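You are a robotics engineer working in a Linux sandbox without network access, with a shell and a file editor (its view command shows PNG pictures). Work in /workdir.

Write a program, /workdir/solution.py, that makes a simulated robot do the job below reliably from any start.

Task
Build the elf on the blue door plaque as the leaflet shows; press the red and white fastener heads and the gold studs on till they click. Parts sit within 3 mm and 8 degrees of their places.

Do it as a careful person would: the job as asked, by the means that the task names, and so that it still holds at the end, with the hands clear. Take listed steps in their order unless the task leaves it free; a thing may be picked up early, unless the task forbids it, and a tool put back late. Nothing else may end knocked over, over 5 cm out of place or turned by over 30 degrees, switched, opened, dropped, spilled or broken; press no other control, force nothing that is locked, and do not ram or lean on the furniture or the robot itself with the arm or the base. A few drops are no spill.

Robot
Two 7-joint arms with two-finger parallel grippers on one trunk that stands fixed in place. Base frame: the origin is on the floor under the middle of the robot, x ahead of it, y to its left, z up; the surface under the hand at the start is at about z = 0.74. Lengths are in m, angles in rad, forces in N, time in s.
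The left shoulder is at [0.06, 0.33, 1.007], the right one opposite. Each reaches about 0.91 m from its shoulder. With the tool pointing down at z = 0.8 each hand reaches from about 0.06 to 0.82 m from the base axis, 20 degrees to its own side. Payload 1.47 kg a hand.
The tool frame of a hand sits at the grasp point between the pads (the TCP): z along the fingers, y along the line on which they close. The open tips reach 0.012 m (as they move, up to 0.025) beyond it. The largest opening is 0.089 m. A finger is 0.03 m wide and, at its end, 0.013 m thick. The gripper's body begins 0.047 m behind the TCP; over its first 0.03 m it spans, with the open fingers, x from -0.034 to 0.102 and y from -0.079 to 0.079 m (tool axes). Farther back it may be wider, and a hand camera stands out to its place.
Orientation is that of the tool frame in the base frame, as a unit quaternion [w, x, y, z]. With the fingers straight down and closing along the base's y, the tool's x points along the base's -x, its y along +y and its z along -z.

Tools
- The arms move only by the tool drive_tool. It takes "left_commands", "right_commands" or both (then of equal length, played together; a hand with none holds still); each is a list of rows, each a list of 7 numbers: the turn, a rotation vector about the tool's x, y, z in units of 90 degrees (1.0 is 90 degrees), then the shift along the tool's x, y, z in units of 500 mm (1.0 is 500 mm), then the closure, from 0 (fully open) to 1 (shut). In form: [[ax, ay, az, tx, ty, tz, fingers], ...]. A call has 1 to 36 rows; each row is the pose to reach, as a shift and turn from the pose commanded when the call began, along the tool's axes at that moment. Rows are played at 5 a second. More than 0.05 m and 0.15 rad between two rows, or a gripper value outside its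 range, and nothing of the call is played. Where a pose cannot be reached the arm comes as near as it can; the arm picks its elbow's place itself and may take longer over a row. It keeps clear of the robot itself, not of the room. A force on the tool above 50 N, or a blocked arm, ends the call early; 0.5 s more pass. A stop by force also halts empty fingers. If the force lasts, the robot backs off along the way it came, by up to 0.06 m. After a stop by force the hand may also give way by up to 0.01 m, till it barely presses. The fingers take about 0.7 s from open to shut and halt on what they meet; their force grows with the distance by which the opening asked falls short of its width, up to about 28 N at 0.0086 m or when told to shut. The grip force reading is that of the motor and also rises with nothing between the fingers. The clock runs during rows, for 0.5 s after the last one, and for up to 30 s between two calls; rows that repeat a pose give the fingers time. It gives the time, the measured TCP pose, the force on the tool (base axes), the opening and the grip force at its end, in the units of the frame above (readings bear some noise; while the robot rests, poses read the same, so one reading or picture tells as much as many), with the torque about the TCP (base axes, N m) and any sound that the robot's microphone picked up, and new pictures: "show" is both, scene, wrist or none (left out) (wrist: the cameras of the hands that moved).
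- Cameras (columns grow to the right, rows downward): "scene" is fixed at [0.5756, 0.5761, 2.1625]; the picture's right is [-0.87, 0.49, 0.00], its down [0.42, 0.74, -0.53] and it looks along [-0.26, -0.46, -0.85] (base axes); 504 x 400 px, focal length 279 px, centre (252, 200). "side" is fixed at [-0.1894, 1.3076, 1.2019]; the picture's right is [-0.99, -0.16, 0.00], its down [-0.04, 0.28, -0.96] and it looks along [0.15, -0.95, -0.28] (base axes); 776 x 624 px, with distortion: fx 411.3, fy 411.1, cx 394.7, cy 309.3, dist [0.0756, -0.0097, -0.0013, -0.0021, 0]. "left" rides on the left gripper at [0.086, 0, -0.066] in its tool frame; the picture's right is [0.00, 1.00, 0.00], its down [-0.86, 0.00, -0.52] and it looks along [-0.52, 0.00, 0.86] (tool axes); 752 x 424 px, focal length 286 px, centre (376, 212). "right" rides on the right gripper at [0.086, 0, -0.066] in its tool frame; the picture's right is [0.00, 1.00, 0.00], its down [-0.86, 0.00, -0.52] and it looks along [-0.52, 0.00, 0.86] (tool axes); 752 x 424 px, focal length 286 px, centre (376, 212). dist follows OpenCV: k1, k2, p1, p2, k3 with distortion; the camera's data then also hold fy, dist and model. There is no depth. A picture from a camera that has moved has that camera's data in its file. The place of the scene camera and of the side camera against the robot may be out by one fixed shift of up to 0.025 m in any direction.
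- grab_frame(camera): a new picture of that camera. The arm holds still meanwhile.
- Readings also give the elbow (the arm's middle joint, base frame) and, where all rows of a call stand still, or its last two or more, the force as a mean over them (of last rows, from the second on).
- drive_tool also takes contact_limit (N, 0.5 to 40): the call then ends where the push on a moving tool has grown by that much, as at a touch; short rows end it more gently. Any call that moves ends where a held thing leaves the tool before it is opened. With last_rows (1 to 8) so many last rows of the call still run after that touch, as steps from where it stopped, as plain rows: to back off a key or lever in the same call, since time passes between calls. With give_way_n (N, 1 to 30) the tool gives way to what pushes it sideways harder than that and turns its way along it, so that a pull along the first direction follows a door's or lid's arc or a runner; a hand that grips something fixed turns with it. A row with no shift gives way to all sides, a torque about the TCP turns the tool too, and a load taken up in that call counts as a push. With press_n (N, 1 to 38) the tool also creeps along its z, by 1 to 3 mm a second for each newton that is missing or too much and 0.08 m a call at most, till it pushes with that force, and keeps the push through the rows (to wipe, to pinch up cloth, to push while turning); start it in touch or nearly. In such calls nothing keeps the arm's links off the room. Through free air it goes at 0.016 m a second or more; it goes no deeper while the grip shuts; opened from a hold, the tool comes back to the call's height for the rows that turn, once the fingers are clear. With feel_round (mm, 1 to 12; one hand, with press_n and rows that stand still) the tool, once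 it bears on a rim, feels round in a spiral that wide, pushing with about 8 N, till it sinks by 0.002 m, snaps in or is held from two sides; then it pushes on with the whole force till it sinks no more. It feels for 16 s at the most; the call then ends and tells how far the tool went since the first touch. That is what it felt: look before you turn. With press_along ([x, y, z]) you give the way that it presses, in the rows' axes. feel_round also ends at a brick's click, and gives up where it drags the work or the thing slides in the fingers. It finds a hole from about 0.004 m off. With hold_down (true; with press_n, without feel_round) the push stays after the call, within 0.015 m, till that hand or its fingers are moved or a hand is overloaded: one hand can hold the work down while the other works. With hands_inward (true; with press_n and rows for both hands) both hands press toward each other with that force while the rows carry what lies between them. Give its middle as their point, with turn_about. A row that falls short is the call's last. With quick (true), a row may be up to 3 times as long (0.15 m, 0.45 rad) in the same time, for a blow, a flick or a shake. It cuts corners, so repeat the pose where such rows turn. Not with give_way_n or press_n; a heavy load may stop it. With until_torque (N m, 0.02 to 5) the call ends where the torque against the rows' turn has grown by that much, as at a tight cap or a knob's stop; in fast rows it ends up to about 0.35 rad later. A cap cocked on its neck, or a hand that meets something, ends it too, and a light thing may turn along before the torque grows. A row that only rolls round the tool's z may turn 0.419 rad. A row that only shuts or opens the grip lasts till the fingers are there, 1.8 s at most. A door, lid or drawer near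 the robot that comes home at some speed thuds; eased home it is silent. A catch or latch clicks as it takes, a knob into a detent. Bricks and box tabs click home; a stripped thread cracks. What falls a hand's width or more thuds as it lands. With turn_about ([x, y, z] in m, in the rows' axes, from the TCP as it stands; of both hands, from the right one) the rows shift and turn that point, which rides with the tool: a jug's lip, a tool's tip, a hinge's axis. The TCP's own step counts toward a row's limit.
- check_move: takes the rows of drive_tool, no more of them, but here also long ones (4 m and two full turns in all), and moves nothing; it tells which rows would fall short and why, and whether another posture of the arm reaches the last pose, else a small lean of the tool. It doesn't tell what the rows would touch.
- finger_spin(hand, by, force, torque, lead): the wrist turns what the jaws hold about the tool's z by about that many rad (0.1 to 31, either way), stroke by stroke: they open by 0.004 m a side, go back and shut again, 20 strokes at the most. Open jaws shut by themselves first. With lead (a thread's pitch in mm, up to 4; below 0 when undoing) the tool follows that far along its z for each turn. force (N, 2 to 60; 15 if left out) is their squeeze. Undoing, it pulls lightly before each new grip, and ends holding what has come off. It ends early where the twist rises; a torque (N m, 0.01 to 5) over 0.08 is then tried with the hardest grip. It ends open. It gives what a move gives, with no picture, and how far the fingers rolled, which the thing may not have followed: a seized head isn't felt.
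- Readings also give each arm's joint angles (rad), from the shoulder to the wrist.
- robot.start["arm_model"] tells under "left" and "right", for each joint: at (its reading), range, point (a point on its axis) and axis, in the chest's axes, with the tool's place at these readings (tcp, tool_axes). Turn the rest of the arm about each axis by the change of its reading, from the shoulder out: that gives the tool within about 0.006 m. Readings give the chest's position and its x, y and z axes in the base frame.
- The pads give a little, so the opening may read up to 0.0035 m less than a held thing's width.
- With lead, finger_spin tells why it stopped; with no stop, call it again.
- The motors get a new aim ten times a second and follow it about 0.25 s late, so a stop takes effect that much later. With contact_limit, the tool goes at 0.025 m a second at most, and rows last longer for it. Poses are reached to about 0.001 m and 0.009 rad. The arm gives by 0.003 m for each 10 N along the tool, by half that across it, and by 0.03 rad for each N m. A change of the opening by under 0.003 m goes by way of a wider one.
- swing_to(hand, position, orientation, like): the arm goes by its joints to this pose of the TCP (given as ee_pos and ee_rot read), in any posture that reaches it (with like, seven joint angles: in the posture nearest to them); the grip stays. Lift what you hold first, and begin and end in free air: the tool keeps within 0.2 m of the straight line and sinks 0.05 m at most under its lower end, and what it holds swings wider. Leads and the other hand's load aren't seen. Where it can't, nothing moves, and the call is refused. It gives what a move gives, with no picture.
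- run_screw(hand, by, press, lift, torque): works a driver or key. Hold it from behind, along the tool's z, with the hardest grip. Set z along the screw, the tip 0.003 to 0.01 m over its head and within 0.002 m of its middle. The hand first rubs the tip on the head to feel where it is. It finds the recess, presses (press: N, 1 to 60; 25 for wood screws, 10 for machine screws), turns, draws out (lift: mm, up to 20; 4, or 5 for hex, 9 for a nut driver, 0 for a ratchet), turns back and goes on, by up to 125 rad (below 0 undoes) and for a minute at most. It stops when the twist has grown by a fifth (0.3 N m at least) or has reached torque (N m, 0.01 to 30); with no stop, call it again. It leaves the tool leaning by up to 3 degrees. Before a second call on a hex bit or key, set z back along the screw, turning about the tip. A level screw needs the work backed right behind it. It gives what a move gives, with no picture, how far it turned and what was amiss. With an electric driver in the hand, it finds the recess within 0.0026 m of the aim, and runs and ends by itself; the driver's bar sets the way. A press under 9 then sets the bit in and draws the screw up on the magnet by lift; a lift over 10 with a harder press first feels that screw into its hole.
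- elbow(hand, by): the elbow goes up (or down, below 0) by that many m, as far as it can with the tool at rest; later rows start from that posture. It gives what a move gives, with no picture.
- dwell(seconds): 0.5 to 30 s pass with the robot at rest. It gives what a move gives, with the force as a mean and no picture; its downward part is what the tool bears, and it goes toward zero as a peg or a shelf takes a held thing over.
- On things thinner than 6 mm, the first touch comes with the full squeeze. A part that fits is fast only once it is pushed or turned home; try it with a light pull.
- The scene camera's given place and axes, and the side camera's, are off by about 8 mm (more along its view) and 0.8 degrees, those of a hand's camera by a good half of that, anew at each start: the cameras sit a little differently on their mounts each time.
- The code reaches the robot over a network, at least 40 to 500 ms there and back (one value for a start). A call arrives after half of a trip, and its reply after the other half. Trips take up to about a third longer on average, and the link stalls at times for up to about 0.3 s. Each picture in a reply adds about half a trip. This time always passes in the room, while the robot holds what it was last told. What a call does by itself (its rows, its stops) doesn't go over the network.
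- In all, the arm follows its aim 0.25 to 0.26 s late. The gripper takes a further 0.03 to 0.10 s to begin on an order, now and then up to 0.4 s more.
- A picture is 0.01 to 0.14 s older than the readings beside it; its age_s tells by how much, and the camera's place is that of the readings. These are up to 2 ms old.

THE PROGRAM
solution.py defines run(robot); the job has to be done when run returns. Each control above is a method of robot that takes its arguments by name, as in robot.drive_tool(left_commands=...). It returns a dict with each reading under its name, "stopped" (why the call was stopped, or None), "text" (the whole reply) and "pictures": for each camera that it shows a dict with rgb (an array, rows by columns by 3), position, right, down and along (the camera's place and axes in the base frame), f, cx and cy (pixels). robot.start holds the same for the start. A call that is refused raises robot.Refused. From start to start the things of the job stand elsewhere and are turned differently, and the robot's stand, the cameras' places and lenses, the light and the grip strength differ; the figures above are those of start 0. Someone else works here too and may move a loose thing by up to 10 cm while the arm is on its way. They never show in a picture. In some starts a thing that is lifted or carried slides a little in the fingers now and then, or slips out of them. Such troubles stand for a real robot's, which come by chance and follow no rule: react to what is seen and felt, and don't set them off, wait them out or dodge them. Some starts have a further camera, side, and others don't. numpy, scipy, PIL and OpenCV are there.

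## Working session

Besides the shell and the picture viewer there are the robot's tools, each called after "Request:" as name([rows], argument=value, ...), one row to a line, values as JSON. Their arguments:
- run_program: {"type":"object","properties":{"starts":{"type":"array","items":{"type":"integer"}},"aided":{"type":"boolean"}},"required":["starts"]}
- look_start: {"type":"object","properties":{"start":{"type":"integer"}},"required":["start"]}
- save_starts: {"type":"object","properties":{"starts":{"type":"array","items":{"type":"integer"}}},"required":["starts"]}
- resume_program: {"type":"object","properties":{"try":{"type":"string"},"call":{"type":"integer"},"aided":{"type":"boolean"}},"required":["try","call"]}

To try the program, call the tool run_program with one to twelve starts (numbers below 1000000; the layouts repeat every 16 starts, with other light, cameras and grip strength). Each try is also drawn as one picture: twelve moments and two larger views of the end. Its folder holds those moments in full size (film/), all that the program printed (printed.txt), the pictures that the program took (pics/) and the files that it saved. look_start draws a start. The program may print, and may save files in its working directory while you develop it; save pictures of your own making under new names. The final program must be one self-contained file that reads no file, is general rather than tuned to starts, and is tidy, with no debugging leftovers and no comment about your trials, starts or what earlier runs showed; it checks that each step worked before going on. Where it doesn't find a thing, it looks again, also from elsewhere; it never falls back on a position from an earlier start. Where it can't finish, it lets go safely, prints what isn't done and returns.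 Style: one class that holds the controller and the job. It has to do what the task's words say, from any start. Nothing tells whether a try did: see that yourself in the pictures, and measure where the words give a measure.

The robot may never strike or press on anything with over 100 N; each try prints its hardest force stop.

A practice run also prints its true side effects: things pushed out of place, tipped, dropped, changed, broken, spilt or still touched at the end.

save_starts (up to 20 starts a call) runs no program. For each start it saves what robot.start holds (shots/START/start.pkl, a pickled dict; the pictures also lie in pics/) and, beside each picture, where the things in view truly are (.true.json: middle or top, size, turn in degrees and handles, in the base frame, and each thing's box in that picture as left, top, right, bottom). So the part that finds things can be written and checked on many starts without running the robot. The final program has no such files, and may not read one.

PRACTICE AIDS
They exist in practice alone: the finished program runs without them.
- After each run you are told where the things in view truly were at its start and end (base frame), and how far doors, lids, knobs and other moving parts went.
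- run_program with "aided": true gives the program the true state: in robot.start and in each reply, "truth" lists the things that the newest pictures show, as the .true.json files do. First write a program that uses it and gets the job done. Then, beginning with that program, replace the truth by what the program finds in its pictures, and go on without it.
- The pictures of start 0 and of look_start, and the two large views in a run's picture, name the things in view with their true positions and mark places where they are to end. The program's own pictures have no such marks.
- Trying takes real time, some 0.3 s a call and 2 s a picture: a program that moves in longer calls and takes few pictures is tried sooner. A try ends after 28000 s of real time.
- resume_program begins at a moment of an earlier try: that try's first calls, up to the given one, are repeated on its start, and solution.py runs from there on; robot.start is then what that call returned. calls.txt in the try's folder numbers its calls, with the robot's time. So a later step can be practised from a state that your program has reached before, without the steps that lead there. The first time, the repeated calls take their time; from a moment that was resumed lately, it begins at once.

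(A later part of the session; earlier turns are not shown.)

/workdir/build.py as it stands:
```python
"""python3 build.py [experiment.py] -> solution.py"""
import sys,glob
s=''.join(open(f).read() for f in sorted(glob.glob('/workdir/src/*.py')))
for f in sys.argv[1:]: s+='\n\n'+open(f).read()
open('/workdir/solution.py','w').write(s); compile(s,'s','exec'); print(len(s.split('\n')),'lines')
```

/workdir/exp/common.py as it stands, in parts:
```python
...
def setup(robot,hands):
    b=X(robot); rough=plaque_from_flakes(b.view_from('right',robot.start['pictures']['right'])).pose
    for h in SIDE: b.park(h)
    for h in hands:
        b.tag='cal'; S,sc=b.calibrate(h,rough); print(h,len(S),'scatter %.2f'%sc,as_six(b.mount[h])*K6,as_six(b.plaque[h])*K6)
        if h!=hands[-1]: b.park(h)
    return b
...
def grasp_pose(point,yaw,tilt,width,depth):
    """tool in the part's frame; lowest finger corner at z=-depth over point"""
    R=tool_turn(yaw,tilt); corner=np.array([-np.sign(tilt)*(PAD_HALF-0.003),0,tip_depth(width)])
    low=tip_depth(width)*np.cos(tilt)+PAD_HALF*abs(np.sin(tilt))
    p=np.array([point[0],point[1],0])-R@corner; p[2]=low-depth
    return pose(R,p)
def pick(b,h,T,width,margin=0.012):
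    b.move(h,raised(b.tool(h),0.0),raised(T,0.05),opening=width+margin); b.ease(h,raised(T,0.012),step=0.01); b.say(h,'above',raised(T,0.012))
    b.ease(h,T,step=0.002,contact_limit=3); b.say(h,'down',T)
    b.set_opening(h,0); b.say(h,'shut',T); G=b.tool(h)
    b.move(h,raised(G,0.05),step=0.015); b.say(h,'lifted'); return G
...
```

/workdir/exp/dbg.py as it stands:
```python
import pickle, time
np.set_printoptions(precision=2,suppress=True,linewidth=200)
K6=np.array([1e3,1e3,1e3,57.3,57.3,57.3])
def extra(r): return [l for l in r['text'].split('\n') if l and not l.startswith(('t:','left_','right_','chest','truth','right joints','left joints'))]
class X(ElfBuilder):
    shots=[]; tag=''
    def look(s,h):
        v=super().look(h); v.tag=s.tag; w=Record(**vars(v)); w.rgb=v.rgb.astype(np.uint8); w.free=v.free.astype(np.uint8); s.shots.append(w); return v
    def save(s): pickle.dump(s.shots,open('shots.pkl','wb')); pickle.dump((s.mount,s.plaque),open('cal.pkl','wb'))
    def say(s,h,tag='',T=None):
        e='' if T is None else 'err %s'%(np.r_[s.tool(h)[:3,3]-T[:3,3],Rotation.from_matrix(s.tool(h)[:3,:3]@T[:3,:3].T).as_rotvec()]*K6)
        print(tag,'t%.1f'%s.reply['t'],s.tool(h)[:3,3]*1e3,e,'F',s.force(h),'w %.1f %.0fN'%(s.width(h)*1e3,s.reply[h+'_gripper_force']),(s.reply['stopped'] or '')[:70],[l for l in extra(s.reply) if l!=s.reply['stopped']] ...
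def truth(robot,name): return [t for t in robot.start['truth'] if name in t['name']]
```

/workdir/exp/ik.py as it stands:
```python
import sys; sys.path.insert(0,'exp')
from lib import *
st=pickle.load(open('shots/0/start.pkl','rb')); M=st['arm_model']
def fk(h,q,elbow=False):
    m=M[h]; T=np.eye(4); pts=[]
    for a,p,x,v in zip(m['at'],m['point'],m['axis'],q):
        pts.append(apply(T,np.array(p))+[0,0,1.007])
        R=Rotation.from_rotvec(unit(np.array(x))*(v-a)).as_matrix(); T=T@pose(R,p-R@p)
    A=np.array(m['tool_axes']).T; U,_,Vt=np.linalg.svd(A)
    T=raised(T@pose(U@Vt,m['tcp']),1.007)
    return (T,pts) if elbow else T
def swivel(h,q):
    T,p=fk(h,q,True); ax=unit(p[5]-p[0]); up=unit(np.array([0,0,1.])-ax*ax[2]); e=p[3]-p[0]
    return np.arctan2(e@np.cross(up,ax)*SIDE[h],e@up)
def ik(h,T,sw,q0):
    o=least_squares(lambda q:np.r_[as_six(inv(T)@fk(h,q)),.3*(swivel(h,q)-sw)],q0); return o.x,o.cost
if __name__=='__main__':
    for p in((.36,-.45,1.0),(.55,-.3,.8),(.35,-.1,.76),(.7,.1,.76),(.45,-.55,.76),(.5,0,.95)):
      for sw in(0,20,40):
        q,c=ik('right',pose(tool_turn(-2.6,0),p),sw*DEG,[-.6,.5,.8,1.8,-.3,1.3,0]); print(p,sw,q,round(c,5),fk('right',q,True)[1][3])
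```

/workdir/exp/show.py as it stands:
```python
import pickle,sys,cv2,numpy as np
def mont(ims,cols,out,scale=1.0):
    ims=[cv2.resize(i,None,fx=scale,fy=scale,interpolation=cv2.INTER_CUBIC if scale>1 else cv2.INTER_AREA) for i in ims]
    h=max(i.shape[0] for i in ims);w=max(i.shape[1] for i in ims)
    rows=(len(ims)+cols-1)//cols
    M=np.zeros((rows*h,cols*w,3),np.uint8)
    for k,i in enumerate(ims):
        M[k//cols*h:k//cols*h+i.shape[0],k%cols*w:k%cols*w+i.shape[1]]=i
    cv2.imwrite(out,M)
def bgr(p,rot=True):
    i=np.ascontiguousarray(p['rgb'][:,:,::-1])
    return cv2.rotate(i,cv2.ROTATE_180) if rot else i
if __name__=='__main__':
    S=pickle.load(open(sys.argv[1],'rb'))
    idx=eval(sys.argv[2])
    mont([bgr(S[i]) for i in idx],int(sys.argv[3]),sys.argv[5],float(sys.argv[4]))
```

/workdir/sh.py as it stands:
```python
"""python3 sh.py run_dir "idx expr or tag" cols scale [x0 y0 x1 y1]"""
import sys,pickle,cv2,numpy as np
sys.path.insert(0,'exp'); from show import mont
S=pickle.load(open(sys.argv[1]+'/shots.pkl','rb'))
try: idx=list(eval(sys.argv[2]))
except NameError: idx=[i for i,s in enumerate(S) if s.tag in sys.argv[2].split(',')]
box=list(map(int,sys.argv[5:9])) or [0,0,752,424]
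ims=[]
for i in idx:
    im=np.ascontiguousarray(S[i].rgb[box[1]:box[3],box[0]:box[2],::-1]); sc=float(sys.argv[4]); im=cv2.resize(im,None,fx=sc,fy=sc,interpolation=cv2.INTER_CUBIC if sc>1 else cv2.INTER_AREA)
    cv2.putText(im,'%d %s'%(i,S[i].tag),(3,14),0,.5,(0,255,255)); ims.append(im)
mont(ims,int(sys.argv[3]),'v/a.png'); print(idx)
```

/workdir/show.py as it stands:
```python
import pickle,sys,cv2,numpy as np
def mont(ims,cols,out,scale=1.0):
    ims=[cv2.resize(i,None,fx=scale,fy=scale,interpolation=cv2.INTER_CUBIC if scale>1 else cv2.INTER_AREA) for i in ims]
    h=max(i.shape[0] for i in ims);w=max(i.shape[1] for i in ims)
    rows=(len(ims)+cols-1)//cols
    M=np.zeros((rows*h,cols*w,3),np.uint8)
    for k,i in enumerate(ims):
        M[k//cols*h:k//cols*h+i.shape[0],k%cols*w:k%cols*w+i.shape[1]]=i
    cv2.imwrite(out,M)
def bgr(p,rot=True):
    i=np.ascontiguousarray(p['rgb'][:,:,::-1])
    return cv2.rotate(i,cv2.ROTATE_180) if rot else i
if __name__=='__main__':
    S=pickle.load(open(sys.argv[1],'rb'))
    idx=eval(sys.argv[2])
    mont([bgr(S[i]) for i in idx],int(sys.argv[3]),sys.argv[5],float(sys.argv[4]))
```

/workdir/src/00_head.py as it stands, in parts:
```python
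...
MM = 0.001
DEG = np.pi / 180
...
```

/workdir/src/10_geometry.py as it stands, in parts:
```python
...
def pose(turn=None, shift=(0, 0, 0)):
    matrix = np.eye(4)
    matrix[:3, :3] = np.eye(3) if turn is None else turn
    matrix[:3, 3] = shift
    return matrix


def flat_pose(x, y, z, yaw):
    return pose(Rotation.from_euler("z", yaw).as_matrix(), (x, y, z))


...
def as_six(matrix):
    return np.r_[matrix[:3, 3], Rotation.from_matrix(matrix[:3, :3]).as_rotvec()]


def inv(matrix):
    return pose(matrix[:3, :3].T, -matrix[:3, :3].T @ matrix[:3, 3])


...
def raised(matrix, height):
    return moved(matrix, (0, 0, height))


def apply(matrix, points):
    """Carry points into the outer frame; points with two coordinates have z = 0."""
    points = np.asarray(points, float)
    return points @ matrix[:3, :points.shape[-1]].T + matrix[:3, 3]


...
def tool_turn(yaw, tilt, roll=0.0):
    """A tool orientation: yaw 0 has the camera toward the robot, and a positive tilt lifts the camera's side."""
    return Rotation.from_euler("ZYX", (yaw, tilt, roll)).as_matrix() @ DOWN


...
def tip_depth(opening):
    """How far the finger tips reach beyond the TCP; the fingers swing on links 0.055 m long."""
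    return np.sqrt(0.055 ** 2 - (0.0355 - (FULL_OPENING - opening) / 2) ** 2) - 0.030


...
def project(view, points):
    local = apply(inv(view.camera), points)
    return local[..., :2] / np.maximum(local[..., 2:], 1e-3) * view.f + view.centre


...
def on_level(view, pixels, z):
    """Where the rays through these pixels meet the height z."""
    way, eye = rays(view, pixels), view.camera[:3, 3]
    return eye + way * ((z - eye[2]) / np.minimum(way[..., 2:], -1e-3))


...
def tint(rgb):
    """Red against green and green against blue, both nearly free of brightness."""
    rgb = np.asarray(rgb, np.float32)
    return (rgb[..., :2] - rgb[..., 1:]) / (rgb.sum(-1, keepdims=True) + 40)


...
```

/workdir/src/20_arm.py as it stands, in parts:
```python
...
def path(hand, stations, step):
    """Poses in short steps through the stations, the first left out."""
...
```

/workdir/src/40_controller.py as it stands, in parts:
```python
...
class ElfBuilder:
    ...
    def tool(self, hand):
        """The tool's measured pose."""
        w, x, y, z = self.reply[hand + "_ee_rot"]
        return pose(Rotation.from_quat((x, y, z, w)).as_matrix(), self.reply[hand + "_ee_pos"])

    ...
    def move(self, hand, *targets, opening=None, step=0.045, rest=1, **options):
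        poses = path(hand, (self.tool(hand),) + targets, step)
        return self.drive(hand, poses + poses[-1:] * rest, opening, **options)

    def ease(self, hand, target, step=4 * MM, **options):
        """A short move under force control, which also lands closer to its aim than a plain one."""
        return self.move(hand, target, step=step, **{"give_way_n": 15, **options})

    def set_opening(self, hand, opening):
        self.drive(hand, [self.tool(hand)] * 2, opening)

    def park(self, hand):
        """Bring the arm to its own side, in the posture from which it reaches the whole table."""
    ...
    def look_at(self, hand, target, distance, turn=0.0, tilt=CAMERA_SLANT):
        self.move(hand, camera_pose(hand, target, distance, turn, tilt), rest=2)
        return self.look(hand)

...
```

Request:
run_program(starts=[0], aided=true)

```text
start 0: the program ran to its end; ended at 270 s after 162 calls; force stops 0; side effects: none; picture: runs/008_start0/film.png
truly, at the start (base frame, m): door plaque middle [0.552, 0.025, 0.756], turned -90.0 degrees; elf hand middle [0.39, -0.24, 0.749], turned -3.0 degrees; elf boot middle [0.688, -0.406, 0.749], turned 49.0 degrees; elf hand middle [0.528, 0.512, 0.748], turned -119.0 degrees; elf boot middle [0.553, 0.242, 0.753], turned -108.0 degrees; elf sleeve middle [0.416, -0.376, 0.749], turned 162.0 degrees; elf sleeve middle [0.768, 0.02, 0.743], turned -87.0 degrees; elf thigh middle [0.393, 0.332, 0.743], turned 69.0 degrees; elf thigh middle [0.429, 0.458, 0.752], turned -58.0 degrees; elf tunic middle [0.619, -0.233, 0.763], turned -177.0 degrees; elf head middle [0.739, 0.386, 0.757], turned 100.0 degrees; fastener head middle [0.443, -0.328, 0.751], turned 47.0 degrees; fastener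 head middle [0.36, -0.135, 0.745], turned -31.0 degrees; fastener head middle [0.55, -0.149, 0.751], turned -105.0 degrees; fastener head middle [0.424, -0.123, 0.745], turned 28.0 degrees; fastener head middle [0.454, -0.28, 0.751], turned 144.0 degrees
truly, at the end (base frame, m): door plaque middle [0.552, 0.025, 0.756], turned -90.0 degrees; elf hand middle [0.39, -0.24, 0.749], turned -3.0 degrees; elf boot middle [0.688, -0.406, 0.749], turned 49.0 degrees; elf hand middle [0.528, 0.512, 0.748], turned -119.0 degrees; elf boot middle [0.553, 0.242, 0.753], turned -108.0 degrees; elf sleeve middle [0.416, -0.376, 0.749], turned 162.0 degrees; elf sleeve middle [0.768, 0.02, 0.743], turned -87.0 degrees; elf thigh middle [0.393, 0.332, 0.743], turned 69.0 degrees; elf thigh middle [0.429, 0.458, 0.752], turned -58.0 degrees; elf tunic middle [0.619, -0.233, 0.763], turned -177.0 degrees; elf head middle [0.739, 0.386, 0.757], turned 100.0 degrees; fastener head middle [0.443, -0.328, 0.751], turned 47.0 degrees; fastener head middle [0.36, -0.135, 0.745], turned -31.0 degrees; fastener head middle [0.55, -0.149, 0.751], turned -105.0 degrees; fastener head middle [0.424, -0.123, 0.745], turned 28.0 degrees; fastener head middle [0.454, -0.28, 0.751], turned 144.0 degrees

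[ 0.53 -0.34  0.91] [-3.9   0.44  0.  ] [-1.04 -0.17  1.1   2.41 -0.33  0.53  1.1 ] [0.0874, -0.2843, 1.3008]
[ 0.46 -0.48  0.91] [-0.99  0.44  0.  ] [-0.4   0.21 -0.07  1.94  0.23  1.38 -2.71] [0.1634, -0.379, 1.284]
[0.48 0.12 0.89] [-3.    0.44  0.  ] [ 0.51  0.39  0.41  1.88 -0.73  0.69  1.25] [0.1854, -0.2403, 1.2624]
[ 0.5  -0.18  0.93] [-3.04  0.    0.  ] [-0.01  0.04  0.34  2.12 -0.02  0.99  0.24] [0.1216, -0.3124, 1.2944]
reset [-1.827, 0.511, 1.677, 1.981, -0.534, 1.264, -0.401]
[0.58 0.1  0.85] [-1.78  0.44  0.  ] [-0.17  0.96  1.04  1.63 -0.76  0.69 -0.32] [0.3186, -0.3277, 1.156]
[ 0.62 -0.21  0.87] [-1.49  0.    0.  ] [-0.68  0.77  1.13  1.72 -0.76  1.16 -0.98] [0.264, -0.4326, 1.2011]
[ 0.42 -0.17  0.89] [-0.98  0.44 -0.  ] [-1.3   0.91  1.66  2.3  -0.53  1.11 -1.44] [0.1695, -0.538, 1.1923]
[ 0.34 -0.04  0.91] [-4.59  0.44  0.  ] [-1.67 -0.12  2.61  2.08 -0.25  1.28  2.49] [0.0939, -0.2544, 1.2925]
[ 0.34 -0.02  0.9 ] [-0.98  0.44  0.  ] [-0.94  1.04  1.73  2.39 -0.74  0.98 -0.89] [0.2491, -0.4971, 1.1657]
[0.35 0.04 0.85] [-3.32  0.    0.  ] [-0.1   0.34  1.04  2.19 -0.39  0.83  1.36] [0.187, -0.2968, 1.2762]
[ 0.67 -0.16  0.87] [-3.73  0.    0.  ] [-0.19  0.76  0.68  1.39 -0.5   1.16  1.14] [0.294, -0.3385, 1.1932]
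[ 0.64 -0.39  0.85] [-3.55  0.44  0.  ] [-0.63  0.38  0.53  2.09 -0.81  0.4   0.94] [0.1966, -0.3966, 1.261]
[0.52 0.02 0.9 ] [-3.55  0.    0.  ] [-0.04  0.56  0.85  1.68 -0.46  1.11  1.34] [0.2464, -0.2957, 1.2356]
reset [-0.394, -0.529, 0.016, 2.438, 0.003, 1.23, -0.826]
[0.47 0.02 0.91] [-0.86  0.    0.  ] [ 0.28  0.33  0.48  1.83 -0.18  1.03 -1.45] [0.189, -0.2689, 1.267]
[ 0.52 -0.13  0.93] [-4.12  0.    0.  ] [ 0.34  0.14  0.07  1.97 -0.02  1.03  1.39] [0.15, -0.2955, 1.292]
[0.47 0.09 0.84] [-1.41  0.44  0.  ] [ 0.04  0.52  0.71  1.97  0.1   0.55 -1.16] [0.2381, -0.287, 1.2432]
[ 0.62 -0.54  0.88] [-4.39  0.    0.  ] [-0.26  0.53 -0.12  1.58  0.07  1.04  0.84] [0.2429, -0.3835, 1.2344]
[ 0.56 -0.36  0.92] [-0.92  0.44 -0.  ] [-0.58  0.43  0.47  1.67  0.12  1.4  -2.38] [0.2086, -0.4019, 1.2514]
[ 0.63 -0.51  0.88] [-2.98  0.    0.  ] [-0.33  0.51  0.03  1.6  -0.02  1.03 -0.45] [0.2364, -0.3861, 1.2351]
[0.5  0.13 0.93] [-3.46  0.44  0.  ] [ 0.73  0.52  0.26  1.52 -0.63  1.07  1.58] [0.1908, -0.1933, 1.2367]
[ 0.68 -0.33  0.86] [-1.18  0.    0.  ] [-0.42  0.68  0.56  1.51 -0.39  1.07 -1.73] [0.2704, -0.3932, 1.2051]
[0.56 0.12 0.94] [-1.71  0.44  0.  ] [ 0.12  0.62  0.7   1.54 -0.12  0.78 -0.71] [0.2585, -0.2738, 1.2248]
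```

```bash
cd /workdir; cat > /tmp/a.py <<'E'
import sys; sys.path.insert(0,'exp')
from ik import *
log=pickle.load(open('runs/008_start0/log.pkl','rb')); h='right'
def J(q):
    T=fk(h,q); return np.stack([as_six(inv(T)@fk(h,q+1e-5*e))/1e-5 for e in np.eye(7)],1)
q=None
for P,T,q1 in log:
    q1=np.array(q1)
    if not isinstance(P,str):
        s=q.copy(); T0=fk(h,s)
        for W in P:
            for k in range(6): s=s+np.linalg.pinv(J(s))@as_six(inv(fk(h,s))@W)*(1/3,1/2,1,1,1,1)[k]
        n=np.linalg.svd(J(q1))[2][-1]; n*=np.sign(swivel(h,q1+1e-3*n)-swivel(h,q1))
        print(q1,'swivel %5.1f'%(swivel(h,q1)/DEG),'null extra %.2f'%((q1-s)@n),'pull to 0 %.2f'%(-(q1-[0,0,0,1.5,0,.7,0])@n),len(P))
    else: print('reset')
    q=q1
E
python3 /tmp/a.py | head -120
```

```text
reset
[-1.69  0.35  1.52  2.05 -0.41  1.1   0.1 ] swivel  22.4 null extra 0.01 pull to 0 -1.03 4
[-1.41  0.29  1.28  2.1  -0.33  0.99  0.64] swivel  17.0 null extra -0.03 pull to 0 -1.77 4
[-1.13  0.34  1.07  2.11 -0.39  0.9   1.26] swivel  17.8 null extra -0.00 pull to 0 -1.87 4
[-0.94  0.39  0.92  2.1  -0.41  0.84  1.72] swivel  17.7 null extra -0.03 pull to 0 -1.84 3
[-0.83  0.43  0.98  2.03 -0.58  0.9   1.47] swivel  20.6 null extra 0.00 pull to 0 -1.81 4
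[-0.78  0.45  1.06  2.01 -0.72  0.85  1.17] swivel  23.2 null extra 0.00 pull to 0 -1.78 4
[-0.78  0.54  1.15  1.99 -0.87  0.78  0.84] swivel  28.8 null extra 0.04 pull to 0 -1.76 4
[-0.76  0.7   1.22  1.9  -0.92  0.71  0.39] swivel  38.3 null extra -0.03 pull to 0 -1.65 4
[-0.75  0.76  1.25  1.87 -0.91  0.71  0.24] swivel  41.8 null extra -0.01 pull to 0 -1.61 1
[-0.52  0.96  1.24  1.59 -0.87  1.01 -0.24] swivel  52.1 null extra -0.00 pull to 0 -1.67 4
[-0.18  1.12  1.16  1.2  -0.92  1.31 -0.67] swivel  56.7 null extra 0.02 pull to 0 -1.75 4
[ 0.09  1.2   1.08  0.9  -0.99  1.45 -1.  ] swivel  56.1 null extra -0.02 pull to 0 -1.73 3
[-0.5   0.93  1.2   1.55 -0.89  1.29 -0.59] swivel  49.7 null extra 0.02 pull to 0 -1.71 4
[-0.96  0.74  1.3   1.76 -0.76  1.25 -0.41] swivel  42.8 null extra 0.00 pull to 0 -1.62 4
[-1.26  0.65  1.33  1.8  -0.67  1.25 -0.35] swivel  38.8 null extra -0.01 pull to 0 -1.57 3
[-1.35  0.48  1.4   2.06 -0.55  1.07  0.22] swivel  28.8 null extra 0.04 pull to 0 -1.47 4
[-1.55  0.27  1.6   2.31 -0.35  0.87  0.69] swivel  16.0 null extra -0.03 pull to 0 -0.54 4
[-1.76  0.21  1.92  2.48 -0.31  0.74  1.33] swivel  12.1 null extra 0.02 pull to 0 1.34 4
[-1.77  0.21  1.96  2.52 -0.29  0.72  1.48] swivel  11.6 null extra 0.01 pull to 0 1.45 1
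[-1.63  0.17  1.88  2.48 -0.32  0.7   1.05] swivel   9.6 null extra -0.02 pull to 0 1.47 4
[-1.49  0.16  1.76  2.46 -0.35  0.62  0.61] swivel   9.4 null extra -0.02 pull to 0 1.04 4
[-1.33  0.28  1.61  2.44 -0.47  0.57  0.2 ] swivel  16.3 null extra 0.02 pull to 0 -0.13 4
[-1.2   0.49  1.49  2.36 -0.6   0.61 -0.23] swivel  28.8 null extra -0.01 pull to 0 -0.65 4
[-1.09  0.74  1.44  2.2  -0.66  0.79 -0.72] swivel  43.3 null extra -0.01 pull to 0 -0.85 4
[-0.92  0.95  1.42  1.95 -0.64  1.07 -1.2 ] swivel  54.9 null extra -0.01 pull to 0 -1.06 4
[-0.66  1.09  1.38  1.59 -0.64  1.42 -1.66] swivel  62.7 null extra 0.01 pull to 0 -1.30 4
[-0.65  1.05  1.33  1.59 -0.62  1.19 -1.24] swivel  59.0 null extra 0.01 pull to 0 -1.28 4
[-0.59  0.95  1.23  1.61 -0.61  0.93 -0.79] swivel  51.1 null extra -0.03 pull to 0 -1.23 4
[-0.5   0.9   1.13  1.56 -0.61  0.85 -0.54] swivel  46.1 null extra -0.01 pull to 0 -1.23 2
[-0.54  0.52  1.1   1.96 -0.6   0.7   0.12] swivel  27.1 null extra 0.02 pull to 0 -1.26 4
[-0.5   0.27  1.13  2.13 -0.42  0.77  0.62] swivel  14.4 null extra 0.01 pull to 0 -1.36 4
[-0.52 -0.03  1.22  2.26  0.    0.87  0.91] swivel  -1.5 null extra 0.04 pull to 0 1.18 4
[-0.52 -0.16  1.23  2.31  0.19  0.9   0.89] swivel  -9.1 null extra -0.06 pull to 0 0.91 1
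[ 0.04  0.45  0.95  1.8  -0.9   1.03  1.5 ] swivel  21.9 null extra -0.06 pull to 0 -1.46 4
reset
[-0.26 -0.42  0.34  2.52  0.16  1.03 -0.26] swivel  -9.5 null extra -0.03 pull to 0 0.55 4
[-0.19 -0.    0.67  2.32 -0.01  0.82  0.47] swivel  -0.1 null extra 0.03 pull to 0 0.60 4
[-0.29  0.12  0.51  2.15 -0.07  0.88  0.73] swivel   3.6 null extra -0.02 pull to 0 -0.64 4
[-0.33  0.3   0.35  1.85 -0.13  1.01  1.05] swivel   6.1 null extra -0.02 pull to 0 -0.70 4
[-0.36  0.46  0.32  1.62 -0.15  1.09  1.22] swivel   8.3 null extra 0.05 pull to 0 -0.81 2
[-0.15  0.23  0.22  1.91 -0.58  1.    1.71] swivel   3.0 null extra -0.02 pull to 0 -0.58 4
[-0.25  0.04  0.21  2.22 -0.54  0.63  1.18] swivel   0.6 null extra -0.00 pull to 0 -0.39 4
[-0.26 -0.08  0.11  2.46 -0.15  0.33  0.28] swivel  -0.5 null extra 0.00 pull to 0 0.21 4
[-0.1  -0.13 -0.11  2.5   0.43  0.41 -0.79] swivel   0.8 null extra -0.01 pull to 0 0.16 4
[-0.08 -0.11 -0.27  2.44  0.59  0.68 -1.5 ] swivel   1.8 null extra 0.01 pull to 0 0.04 4
[-0.11 -0.02 -0.34  2.31  0.52  0.98 -2.02] swivel   0.3 null extra -0.00 pull to 0 -0.14 4
[-0.13  0.05 -0.36  2.22  0.43  1.15 -2.35] swivel  -1.1 null extra 0.00 pull to 0 0.25 3
[-0.11 -0.21 -0.28  2.54  0.43  0.82 -1.8 ] swivel   3.5 null extra 0.00 pull to 0 0.21 4
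[-0.18 -0.38 -0.03  2.75  0.33  0.61 -1.06] swivel   0.8 null extra 0.01 pull to 0 0.48 4
[-0.3  -0.47  0.26  2.83  0.27  0.59 -0.35] swivel  -7.2 null extra 0.01 pull to 0 0.55 4
[-0.4  -0.53  0.52  2.81  0.3   0.71  0.27] swivel -16.1 null extra -0.03 pull to 0 0.61 4
[-0.45 -0.55  0.67  2.77  0.4   0.84  0.81] swivel -20.7 null extra 0.02 pull to 0 0.61 4
[-0.48 -0.57  0.73  2.77  0.49  0.88  1.02] swivel -23.4 null extra -0.03 pull to 0 0.64 2
[-0.88 -0.25  0.98  2.48 -0.12  0.61  1.04] swivel -12.6 null extra 0.04 pull to 0 0.74 4
[-1.04 -0.17  1.1   2.41 -0.33  0.53  1.1 ] swivel  -9.5 null extra -0.05 pull to 0 0.83 1
[-0.65 -0.22  0.61  2.58  0.08  0.32  0.17] swivel  -7.6 null extra 0.03 pull to 0 0.74 4
[-0.35 -0.19  0.2   2.55  0.52  0.42 -0.84] swivel  -2.3 null extra 0.02 pull to 0 0.62 4
[-0.33 -0.13  0.01  2.43  0.61  0.72 -1.52] swivel  -0.1 null extra 0.01 pull to 0 0.43 4
[-0.36 -0.01 -0.07  2.25  0.51  1.02 -2.  ] swivel   0.0 null extra 0.01 pull to 0 0.21 4
[-0.39  0.13 -0.09  2.05  0.37  1.26 -2.42] swivel  -0.7 null extra -0.00 pull to 0 0.01 4
[-0.4   0.21 -0.07  1.94  0.23  1.38 -2.71] swivel  -0.9 null extra 0.00 pull to 0 0.13 3
[-0.24 -0.04  0.04  2.3   0.49  1.06 -2.12] swivel  -0.1 null extra 0.00 pull to 0 0.27 4
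[-0.05 -0.18  0.29  2.51  0.69  0.64 -1.44] swivel  -3.1 null extra 0.02 pull to 0 0.51 4
[ 0.04  0.06  0.58  2.38 -0.07  0.28  0.03] swivel   1.9 null extra -0.07 pull to 0 -0.38 4
[ 0.51  0.39  0.41  1.88 -0.73  0.69  1.25] swivel   8.9 null extra 0.01 pull to 0 -0.51 4
[ 0.14  0.1   0.46  2.14 -0.19  0.74  0.61] swivel   2.7 null extra -0.01 pull to 0 -0.30 4
[-0.01  0.04  0.34  2.12 -0.02  0.99  0.24] swivel   0.8 null extra -0.01 pull to 0 -0.26 3
reset
[-1.65  0.52  1.76  2.18 -0.52  1.02 -0.33] swivel  32.6 null extra 0.01 pull to 0 -0.04 4
[-1.    0.53  1.39  2.13 -0.55  0.76 -0.28] swivel  31.2 null extra -0.01 pull to 0 -0.99 4
[-0.42  0.77  1.11  1.86 -0.7   0.68 -0.26] swivel  39.2 null extra -0.01 pull to 0 -1.19 4
[-0.17  0.96  1.04  1.63 -0.76  0.69 -0.32] swivel  45.2 null extra 0.02 pull to 0 -1.24 2
[-0.44  0.87  1.11  1.68 -0.7   0.97 -0.67] swivel  43.9 null extra -0.02 pull to 0 -1.28 4
[-0.68  0.77  1.13  1.72 -0.76  1.16 -0.98] swivel  40.1 null extra 0.02 pull to 0 -1.37 4
[-1.19  0.79  1.54  2.19 -0.6   1.03 -1.31] swivel  47.3 null extra -0.01 pull to 0 -0.60 4
[-1.3   0.91  1.66  2.3  -0.53  1.11 -1.44] swivel  54.4 null extra -0.00 pull to 0 -0.27 2
[-1.52  0.79  1.81  2.53 -0.49  0.78 -0.96] swivel  46.1 null extra 0.00 pull to 0 0.36 4
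[-1.74  0.61  2.06  2.72 -0.5   0.46 -0.39] swivel  32.2 null extra 0.02 pull to 0 1.04 4
[-2.05  0.45  2.52  2.79 -0.6   0.34  0.38] swivel  15.7 null extra 0.04 pull to 0 1.86 4
[-2.07  0.37  2.76  2.7  -0.79  0.54  1.22] swivel   8.5 null extra 0.26 pull to 0 2.52 4
[-1.78  0.24  2.67  2.52 -0.73  0.86  1.8 ] swivel   6.7 null extra 0.39 pull to 0 2.62 4
[-1.72  0.05  2.67  2.3  -0.5   1.09  2.17] swivel   1.5 null extra 0.06 pull to 0 3.00 4
[-1.67 -0.12  2.61  2.08 -0.25  1.28  2.49] swivel  -3.6 null extra -0.07 pull to 0 -3.23 4
[-1.59  0.02  2.6   2.25 -0.46  1.11  2.18] swivel   0.5 null extra 0.07 pull to 0 2.93 4
[-1.54  0.18  2.55  2.44 -0.7   0.92  1.89] swivel   6.4 null extra 0.06 pull to 0 2.46 4
[-1.56  0.33  2.49  2.58 -0.85  0.71  1.46] swivel  12.4 null extra -0.03 pull to 0 2.03 4
[-1.52  0.44  2.31  2.68 -0.92  0.49  0.93] swivel  19.5 null extra -0.02 pull to 0 1.43 4
[-1.33  0.61  2.01  2.68 -0.86  0.46  0.25] swivel  32.8 null extra -0.01 pull to 0 0.44 4
[-1.11  0.87  1.8   2.56 -0.8   0.7  -0.37] swivel  50.6 null extra 0.00 pull to 0 -0.29 4
[-0.94  1.04  1.73  2.39 -0.74  0.98 -0.89] swivel  61.9 null extra -0.00 pull to 0 -0.66 4
[-0.98  0.78  1.75  2.49 -0.79  0.73 -0.34] swivel  45.6 null extra -0.00 pull to 0 -0.39 4
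[-0.93  0.49  1.75  2.48 -0.7   0.62  0.17] swivel  28.7 null extra 0.00 pull to 0 -0.16 4
[-0.7   0.24  1.6   2.4  -0.47  0.64  0.56] swivel  14.5 null extra 0.00 pull to 0 -0.45 4
[-0.24  0.27  1.17  2.27 -0.43  0.76  1.04] swivel  14.4 null extra -0.02 pull to 0 -1.37 4
[-0.1   0.34  1.04  2.19 -0.39  0.83  1.36] swivel  16.8 null extra -0.02 pull to 0 -1.35 3
[-0.23  0.43  0.88  2.   -0.41  0.9   1.23] swivel  19.0 null extra -0.02 pull to 0 -1.32 4
[-0.23  0.68  0.73  1.56 -0.49  1.09  1.17] swivel  25.4 null extra 0.04 pull to 0 -1.37 4
[-0.19  0.76  0.68  1.39 -0.5   1.16  1.14] swivel  26.3 null extra -0.01 pull to 0 -1.34 1
[-0.5   0.46  0.63  1.92 -0.69  0.68  1.02] swivel  15.4 null extra -0.01 pull to 0 -1.29 4
[-0.63  0.38  0.53  2.09 -0.81  0.4   0.94] swivel  11.0 null extra -0.03 pull to 0 -1.26 2
[-0.47  0.29  0.73  2.1  -0.57  0.68  1.05] swivel  11.5 null extra -0.00 pull to 0 -1.23 4
[-0.2   0.45  0.83  1.84 -0.48  0.99  1.24] swivel  19.4 null extra 0.01 pull to 0 -1.31 4
[-0.04  0.56  0.85  1.68 -0.46  1.11  1.34] swivel  24.6 null extra 0.01 pull to 0 -1.37 2
reset
[-0.15 -0.49  0.15  2.47  0.08  1.16 -0.98] swivel  -5.4 null extra 0.02 pull to 0 0.53 4
[ 0.04 -0.27  0.29  2.36  0.09  1.04 -1.14] swivel  -5.3 null extra 0.02 pull to 0 0.40 4
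[ 0.17  0.03  0.41  2.13 -0.01  0.98 -1.32] swivel   0.8 null extra -0.01 pull to 0 -0.14 4
[ 0.28  0.33  0.48  1.83 -0.18  1.03 -1.45] swivel   9.0 null extra 0.00 pull to 0 0.03 3
[ 0.3   0.29  0.4   1.85 -0.13  1.02 -1.03] swivel   6.8 null extra 0.00 pull to 0 0.02 4
[ 0.31  0.25  0.33  1.9  -0.09  1.02 -0.59] swivel   4.8 null extra 0.00 pull to 0 0.02 4
[ 0.32  0.22  0.27  1.92 -0.06  1.01 -0.16] swivel   3.5 null extra -0.00 pull to 0 0.02 4
[ 0.33  0.18  0.21  1.94 -0.04  1.02  0.28] swivel   2.3 null extra 0.00 pull to 0 0.03 4
[ 0.33  0.17  0.15  1.96 -0.03  1.02  0.72] swivel   1.5 null extra 0.00 pull to 0 0.04 4
[ 0.33  0.15  0.09  1.97 -0.01  1.02  1.16] swivel   0.9 null extra 0.00 pull to 0 0.05 4
[ 0.34  0.14  0.07  1.97 -0.02  1.03  1.39] swivel   0.6 null extra 0.00 pull to 0 0.06 2
[ 0.38  0.16  0.13  2.   -0.11  0.94  1.05] swivel   1.3 null extra -0.00 pull to 0 0.03 4
[ 0.4   0.16  0.2   2.08 -0.18  0.78  0.71] swivel   1.9 null extra 0.00 pull to 0 0.02 4
[ 0.37  0.2   0.27  2.14 -0.15  0.58  0.24] swivel   3.1 null extra 0.00 pull to 0 -0.02 4
[ 0.26  0.26  0.43  2.15  0.01  0.45 -0.34] swivel   6.1 null extra -0.00 pull to 0 -0.03 4
```

```bash
cd /workdir
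cat > exp/e5.py <<'E'
def red_blob(v,c):
    t=tint(v.rgb); m=((t[...,0]>0.22)).astype(np.uint8); n,l,st,cen=cv2.connectedComponentsWithStats(m); u=project(v,c)
    k=1+np.argmin(np.linalg.norm(cen[1:]-u,axis=1)+1e3*(st[1:,4]<40)); hull=cv2.convexHull(np.argwhere(l==k)[:,::-1].astype(np.float32)); M=cv2.moments(hull)
    return on_level(v,np.array([M['m10'],M['m01']])/M['m00'],c[2])
def run(robot):
    b=setup(robot,['right']); h='right'; P=b.plaque[h]
    try:
        for name,c in (('gold',(0.385,-0.39,.751)),('white',(0.454,-0.28,.751)),('wt',(0.39,-0.46,.745))):
            b.tag=name; b.look_at(h,np.array(c),0.15,0,25*DEG); b.look_at(h,np.array(c),0.15,0,-25*DEG)
        for c,peg,tilt,mode in (((0.443,-0.328,.7515),(31,26.4),0,'grip'),((0.55,-0.149,.7515),(22.5,-49.15),25*DEG,'tip'),((0.424,-0.123,.7455),(-22.5,-49.15),25*DEG,'grip')):
            b.park(h); c=np.array(c); b.tag='red'; b.look_at(h,c,0.15,0,-25*DEG); v=b.look_at(h,c,0.15,0,31*DEG); c=red_blob(v,c); print('cap',c*1e3)
            cap=flat_pose(c[0],c[1],c[2]-0.0055,0)
            G=pick(b,h,cap@grasp_pose((0,0),np.pi,tilt,0.014,-0.002),0.014); held=inv(G)@cap
            S=flat_pose(*apply(P,np.array([*peg,17.7])*MM),0); T=S@inv(held)
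            b.move(h,raised(T,0.04),raised(T,0.006),rest=2); b.tag='hover'; b.look(h)
            b.ease(h,raised(T,0.002)); b.say(h,'aim',T)
            b.ease(h,raised(T,-0.012),step=0.001,contact_limit=3,give_way_n=1); b.say(h,'on',T); b.tag='on'; b.look(h)
            if mode=='grip':
                for lim in(5,8,12,16,22):
                    b.ease(h,raised(b.tool(h),-0.012),step=0.001,contact_limit=lim); b.say(h,'press %d'%lim,T)
                    if 'click' in b.reply['text']: break
                b.look(h); b.set_opening(h,0.022); b.move(h,raised(T,0.03)); b.look(h)
            else:
                b.set_opening(h,0.022); b.move(h,raised(T,0.03)); b.look(h)
                T=pose(tool_turn(np.pi,0),S[:3,3]+[0,0,tip_depth(0)]); b.move(h,raised(T,0.03),raised(T,0.015),opening=0)
                for lim in(2,5,8,12,16,22,30):
                    b.ease(h,raised(b.tool(h),-0.02),step=0.001,contact_limit=lim); b.say(h,'tip %d'%lim,T)
                b.move(h,raised(T,0.03)); b.look(h)
        b.tag='side'; b.move(h,raised(b.tool(h),0.05),opening=0.089); b.look_at(h,apply(P,[0,-0.02,.015]),0.16,0,-25*DEG)
        b.park(h)
    finally: b.save()
E
python3 build.py exp/dbg.py exp/common.py exp/e5.py
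```

```text
837 lines
```

Request:
run_program(starts=[0], aided=true)

```text
start 0: the program ran to its end; ended at 206 s after 110 calls; force stops 0; side effects: none; picture: runs/009_start0/film.png
truly, at the start (base frame, m): door plaque middle [0.552, 0.025, 0.756], turned -90.0 degrees; elf hand middle [0.39, -0.24, 0.749], turned -3.0 degrees; elf boot middle [0.688, -0.406, 0.749], turned 49.0 degrees; elf hand middle [0.528, 0.512, 0.748], turned -119.0 degrees; elf boot middle [0.553, 0.242, 0.753], turned -108.0 degrees; elf sleeve middle [0.416, -0.376, 0.749], turned 162.0 degrees; elf sleeve middle [0.768, 0.02, 0.743], turned -87.0 degrees; elf thigh middle [0.393, 0.332, 0.743], turned 69.0 degrees; elf thigh middle [0.429, 0.458, 0.752], turned -58.0 degrees; elf tunic middle [0.619, -0.233, 0.763], turned -177.0 degrees; elf head middle [0.739, 0.386, 0.757], turned 100.0 degrees; fastener head middle [0.443, -0.328, 0.751], turned 47.0 degrees; fastener head middle [0.36, -0.135, 0.745], turned -31.0 degrees; fastener head middle [0.55, -0.149, 0.751], turned -105.0 degrees; fastener head middle [0.424, -0.123, 0.745], turned 28.0 degrees; fastener head middle [0.454, -0.28, 0.751], turned 144.0 degrees
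truly, at the end (base frame, m): door plaque middle [0.552, 0.025, 0.756], turned -90.0 degrees; elf hand middle [0.39, -0.24, 0.749], turned -3.0 degrees; elf boot middle [0.688, -0.406, 0.749], turned 49.0 degrees; elf hand middle [0.528, 0.512, 0.748], turned -119.0 degrees; elf boot middle [0.553, 0.242, 0.753], turned -108.0 degrees; elf sleeve middle [0.416, -0.376, 0.749], turned 162.0 degrees; elf sleeve middle [0.768, 0.02, 0.743], turned -87.0 degrees; elf thigh middle [0.393, 0.332, 0.743], turned 69.0 degrees; elf thigh middle [0.429, 0.458, 0.752], turned -58.0 degrees; elf tunic middle [0.619, -0.233, 0.763], turned -177.0 degrees; elf head middle [0.739, 0.386, 0.757], turned 100.0 degrees; fastener head middle [0.578, -0.006, 0.771], turned 50.0 degrees; fastener head middle [0.36, -0.135, 0.745], turned -31.0 degrees; fastener head middle [0.502, 0.003, 0.771], turned -106.0 degrees; fastener head middle [0.424, -0.123, 0.745], turned 28.0 degrees; fastener head middle [0.454, -0.28, 0.751], turned 144.0 degrees
 in row 4 (right hand): the force on the tool changed by as muc 
tip 8 t137.8 [501.    4.9 800.6] err [-0.11  2.62  3.34 -0.23 -0.11 -0.23] F [0.2 0.2 0.7] w 0.0 22N stopped in row 6 (right hand): the force on the tool changed by as muc 
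tip 12 t140.0 [501.2   5.  800.8] err [ 0.09  2.72  3.54 -0.23 -0.11 -0.23] F [-1.  -0.2  0.7] w 0.0 23N stopped in row 8 (right hand): the force on the tool changed by as muc 
tip 16 t142.6 [501.9   5.7 800.7] err [ 0.79  3.42  3.44 -0.34 -0.11 -0.23] F [-0.3 -0.9  1.8] w 0.0 22N stopped in row 10 (right hand): the force on the tool changed by as mu 
tip 22 t146.0 [502.5   6.5 800.6] err [ 1.39  4.22  3.34 -0.34 -0.11 -0.23] F [-0.9 -1.1  1.8] w 0.0 23N stopped in row 14 (right hand): the force on the tool changed by as mu 
tip 30 t150.4 [503.9   7.7 800.8] err [ 2.79  5.42  3.54 -0.34  0.   -0.23] F [-0.7 -1.9  2.6] w 0.0 23N stopped in row 19 (right hand): the force on the tool changed by as mu 
cap [ 422.83 -123.73  745.5 ]
above t166.2 [ 423.7 -124.3  782.1] err [ 0.54 -0.57 -0.86  0.05  0.04 -0.22] F [-0.6 -0.3 -0.6] w 26.0 0N  
down t167.3 [ 423.9 -124.   781.6] err [ 0.74 -0.27 10.64 -0.06  0.04 -0.25] F [-0.8  0.   1.1] w 26.0 0N stopped in row 3 (right hand): the force on the tool changed by as muc 
shut t168.8 [ 423.7 -124.   781.6] err [ 0.54 -0.27 10.64  0.05  0.04 -0.22] F [-0.9  0.2  0.1] w 0.0 23N  
lifted t170.6 [ 423.3 -124.6  831.5]  F [1.3 0.  0.3] w 0.0 23N  
aim t174.4 [502.2  46.9 816.3] err [ 0.11 -0.11  1.69  0.    0.    0.  ] F [-0.2  0.1  0.2] w 0.0 23N  
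on t178.2 [502.3  47.2 802.2] err [  0.21   0.19 -12.41   0.     0.     0.  ] F [0.  0.9 1.2] w 0.0 23N  
press 5 t180.9 [501.5  47.5 798.3] err [ -0.59   0.49 -16.31   0.     0.     0.  ] F [-0.8  0.9  0.2] w 0.0 22N stopped in row 9 (right hand): the force on the tool changed by as muc 
press 8 t182.9 [501.7  47.5 798.3] err [ -0.39   0.49 -16.31   0.     0.     0.  ] F [-0.7 -0.1  0.6] w 0.0 23N stopped in row 7 (right hand): the force on the tool changed by as muc 
press 12 t185.3 [501.7  47.6 798.3] err [ -0.39   0.59 -16.31   0.     0.     0.  ] F [-0.9  0.8  0.9] w 0.0 23N stopped in row 9 (right hand): the force on the tool changed by as muc 
press 16 t188.2 [501.3  47.6 798.1] err [ -0.79   0.59 -16.51   0.02  -0.11  -0.11] F [-1.  -0.4  1. ] w 0.0 23N stopped in row 12 (right hand): the force on the tool changed by as mu 
press 22 t191.7 [501.6  47.6 798.2] err [ -0.49   0.59 -16.41   0.14  -0.58  -0.09] F [-3.7 -2.6 15.2] w 0.0 22N
```

```bash
cd /workdir; head -30 runs/009_start0/printed.txt | sed 's/stopped in row.*as muc/STOP/' | cut -c1-260; cat > /tmp/a.py <<'E'
import sys; sys.path.insert(0,'exp')
from lib import *
S=pickle.load(open('runs/009_start0/shots.pkl','rb')); print([(i,s.tag) for i,s in enumerate(S)])
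ims=[]
for i,s in enumerate(S):
    if s.tag=='cal': continue
    c=(376,212) if s.tag not in('hover','on') else (376,275)
    im=cv2.resize(np.ascontiguousarray(s.rgb[c[1]-50:c[1]+50,c[0]-50:c[0]+50,::-1]),None,fx=2.6,fy=2.6,interpolation=cv2.INTER_CUBIC); cv2.putText(im,'%d %s'%(i,s.tag),(3,14),0,.5,(0,255,255)); ims.append(im)
mont(ims,6,'v/a.png')
E
python3 /tmp/a.py
```

```text
right 5 scatter 0.12 [-0.63  0.82  1.85 -0.07  0.08  0.39] [550.28  24.67 755.21  -0.08   0.1  -90.15]
cap [ 441.91 -328.6   751.5 ]
above t71.9 [ 441.9 -328.9  783.8] err [-0.01 -0.3  -1.16 -0.11  0.11  0.23] F [ 0.1 -0.8 -0.7] w 25.5 0N  
down t74.0 [ 442.2 -327.9  773.5] err [ 0.29  0.7   0.54 -0.11  0.11 -0.34] F [0.4 0.1 0.7] w 25.5 0N  
shut t75.5 [ 442.2 -327.9  773.5] err [ 0.29  0.7   0.54 -0.11  0.11 -0.34] F [-0.1  0.2 -0.3] w 14.0 28N  
lifted t77.2 [ 441.5 -328.5  822.2]  F [-0.4 -0.5  0.4] w 14.0 28N  
aim t82.0 [577.4  -5.7 802.7] err [ 0.47  0.01  2.35 -0.11  0.11 -0.  ] F [-0.4  0.7 -0.5] w 14.0 27N  
on t85.1 [577.2  -5.9 792.9] err [ 0.27 -0.19 -7.45 -0.11  0.11 -0.  ] F [ 1.7  0.  -0.4] w 14.0 28N stopped in row 13 (right hand): the force on the tool changed by as mu ['heard: snap']
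press 5 t87.0 [577.2  -5.9 792.9] err [ 0.27 -0.19 -7.45 -0.11  0.11 -0.  ] F [ 0.1 -0.7 -0.7] w 14.0 28N STOP 
press 8 t88.8 [577.2  -5.9 792.9] err [ 0.27 -0.19 -7.45 -0.11  0.11 -0.  ] F [-0.1 -0.5  1. ] w 14.0 28N STOP 
press 12 t91.0 [577.2  -5.9 792.9] err [ 0.27 -0.19 -7.45 -0.11  0.11 -0.  ] F [ 0.6 -0.5  0.5] w 14.0 28N STOP 
press 16 t93.6 [577.2  -5.9 792.8] err [ 0.27 -0.19 -7.55 -0.11  0.11 -0.  ] F [0.4 0.3 1.2] w 14.0 28N stopped in row 10 (right hand): the force on the tool changed by as mu 
press 22 t97.2 [578.1  -5.9 791.2] err [ 1.17 -0.19 -9.15 -0.   -0.11 -0.11] F [-3.6 -2.4 14. ] w 14.0 28N  
cap [ 548.6  -149.41  751.5 ]
above t114.9 [ 548.2 -149.4  788.9] err [-0.72  0.01 -0.06 -0.14 -0.07  0.09] F [-1.1 -0.6  0.5] w 26.1 0N  
down t117.0 [ 549.  -149.4  777.3] err [ 0.08  0.01  0.34  0.07  0.29 -0.34] F [ 0.3  0.3 -0.1] w 26.1 0N  
shut t118.5 [ 549.  -149.4  777.3] err [ 0.08  0.01  0.34  0.07  0.29 -0.34] F [-0.4 -0.1 -0.3] w 14.2 28N  
lifted t120.3 [ 548.6 -149.   827.8]  F [-0.6 -0.3 -0.6] w 14.2 28N  
aim t123.8 [501.2   2.1 806.2] err [-0.31 -0.19  1.9  -0.02 -0.    0.11] F [ 0.7 -0.9  0.1] w 14.2 28N  
on t126.7 [501.3   2.4 796.7] err [-0.21  0.11 -7.6  -0.02 -0.    0.11] F [ 1.2  1.2 -1.9] w 14.2 28N stopped in row 12 (right hand): the force on the tool changed by as mu ['heard: snap']
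tip 2 t134.6 [500.7   4.5 800.7] err [-0.41  2.22  3.44 -0.23 -0.11 -0.23] F [0.  0.2 1. ] w 0.0 22N stopped in row 12 (right hand): the force on the tool changed by as mu 
tip 5 t136.1 [500.9   4.7 800.6] err [-0.21  2.42  3.34 -0.23 -0.11 -0.23] F [ 0.4 -0.7  0.8] w 0.0 22N STOP 
tip 8 t137.8 [501.    4.9 800.6] err [-0.11  2.62  3.34 -0.23 -0.11 -0.23] F [0.2 0.2 0.7] w 0.0 22N STOP 
tip 12 t140.0 [501.2   5.  800.8] err [ 0.09  2.72  3.54 -0.23 -0.11 -0.23] F [-1.  -0.2  0.7] w 0.0 23N STOP 
tip 16 t142.6 [501.9   5.7 800.7] err [ 0.79  3.42  3.44 -0.34 -0.11 -0.23] F [-0.3 -0.9  1.8] w 0.0 22N stopped in row 10 (right hand): the force on the tool changed by as mu 
tip 22 t146.0 [502.5   6.5 800.6] err [ 1.39  4.22  3.34 -0.34 -0.11 -0.23] F [-0.9 -1.1  1.8] w 0.0 23N stopped in row 14 (right hand): the force on the tool changed by as mu 
tip 30 t150.4 [503.9   7.7 800.8] err [ 2.79  5.42  3.54 -0.34  0.   -0.23] F [-0.7 -1.9  2.6] w 0.0 23N stopped in row 19 (right hand): the force on the tool changed by as mu 
cap [ 422.83 -123.73  745.5 ]
above t166.2 [ 423.7 -124.3  782.1] err [ 0.54 -0.57 -0.86  0.05  0.04 -0.22] F [-0.6 -0.3 -0.6] w 26.0 0N  
down t167.3 [ 423.9 -124.   781.6] err [ 0.74 -0.27 10.64 -0.06  0.04 -0.25] F [-0.8  0.   1.1] w 26.0 0N STOP 
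[(0, 'cal'), (1, 'cal'), (2, 'cal'), (3, 'cal'), (4, 'cal'), (5, 'gold'), (6, 'gold'), (7, 'white'), (8, 'white'), (9, 'wt'), (10, 'wt'), (11, 'red'), (12, 'red'), (13, 'hover'), (14, 'on'), (15, 'on'), (16, 'on'), (17, 'red'), (18, 'red'), (19, 'hover'), (20, 'on'), (21, 'on'), (22, 'on'), (23, 'red'), (24, 'red'), (25, 'hover'), (26, 'on'), (27, 'on'), (28, 'on'), (29, 'side')]
```

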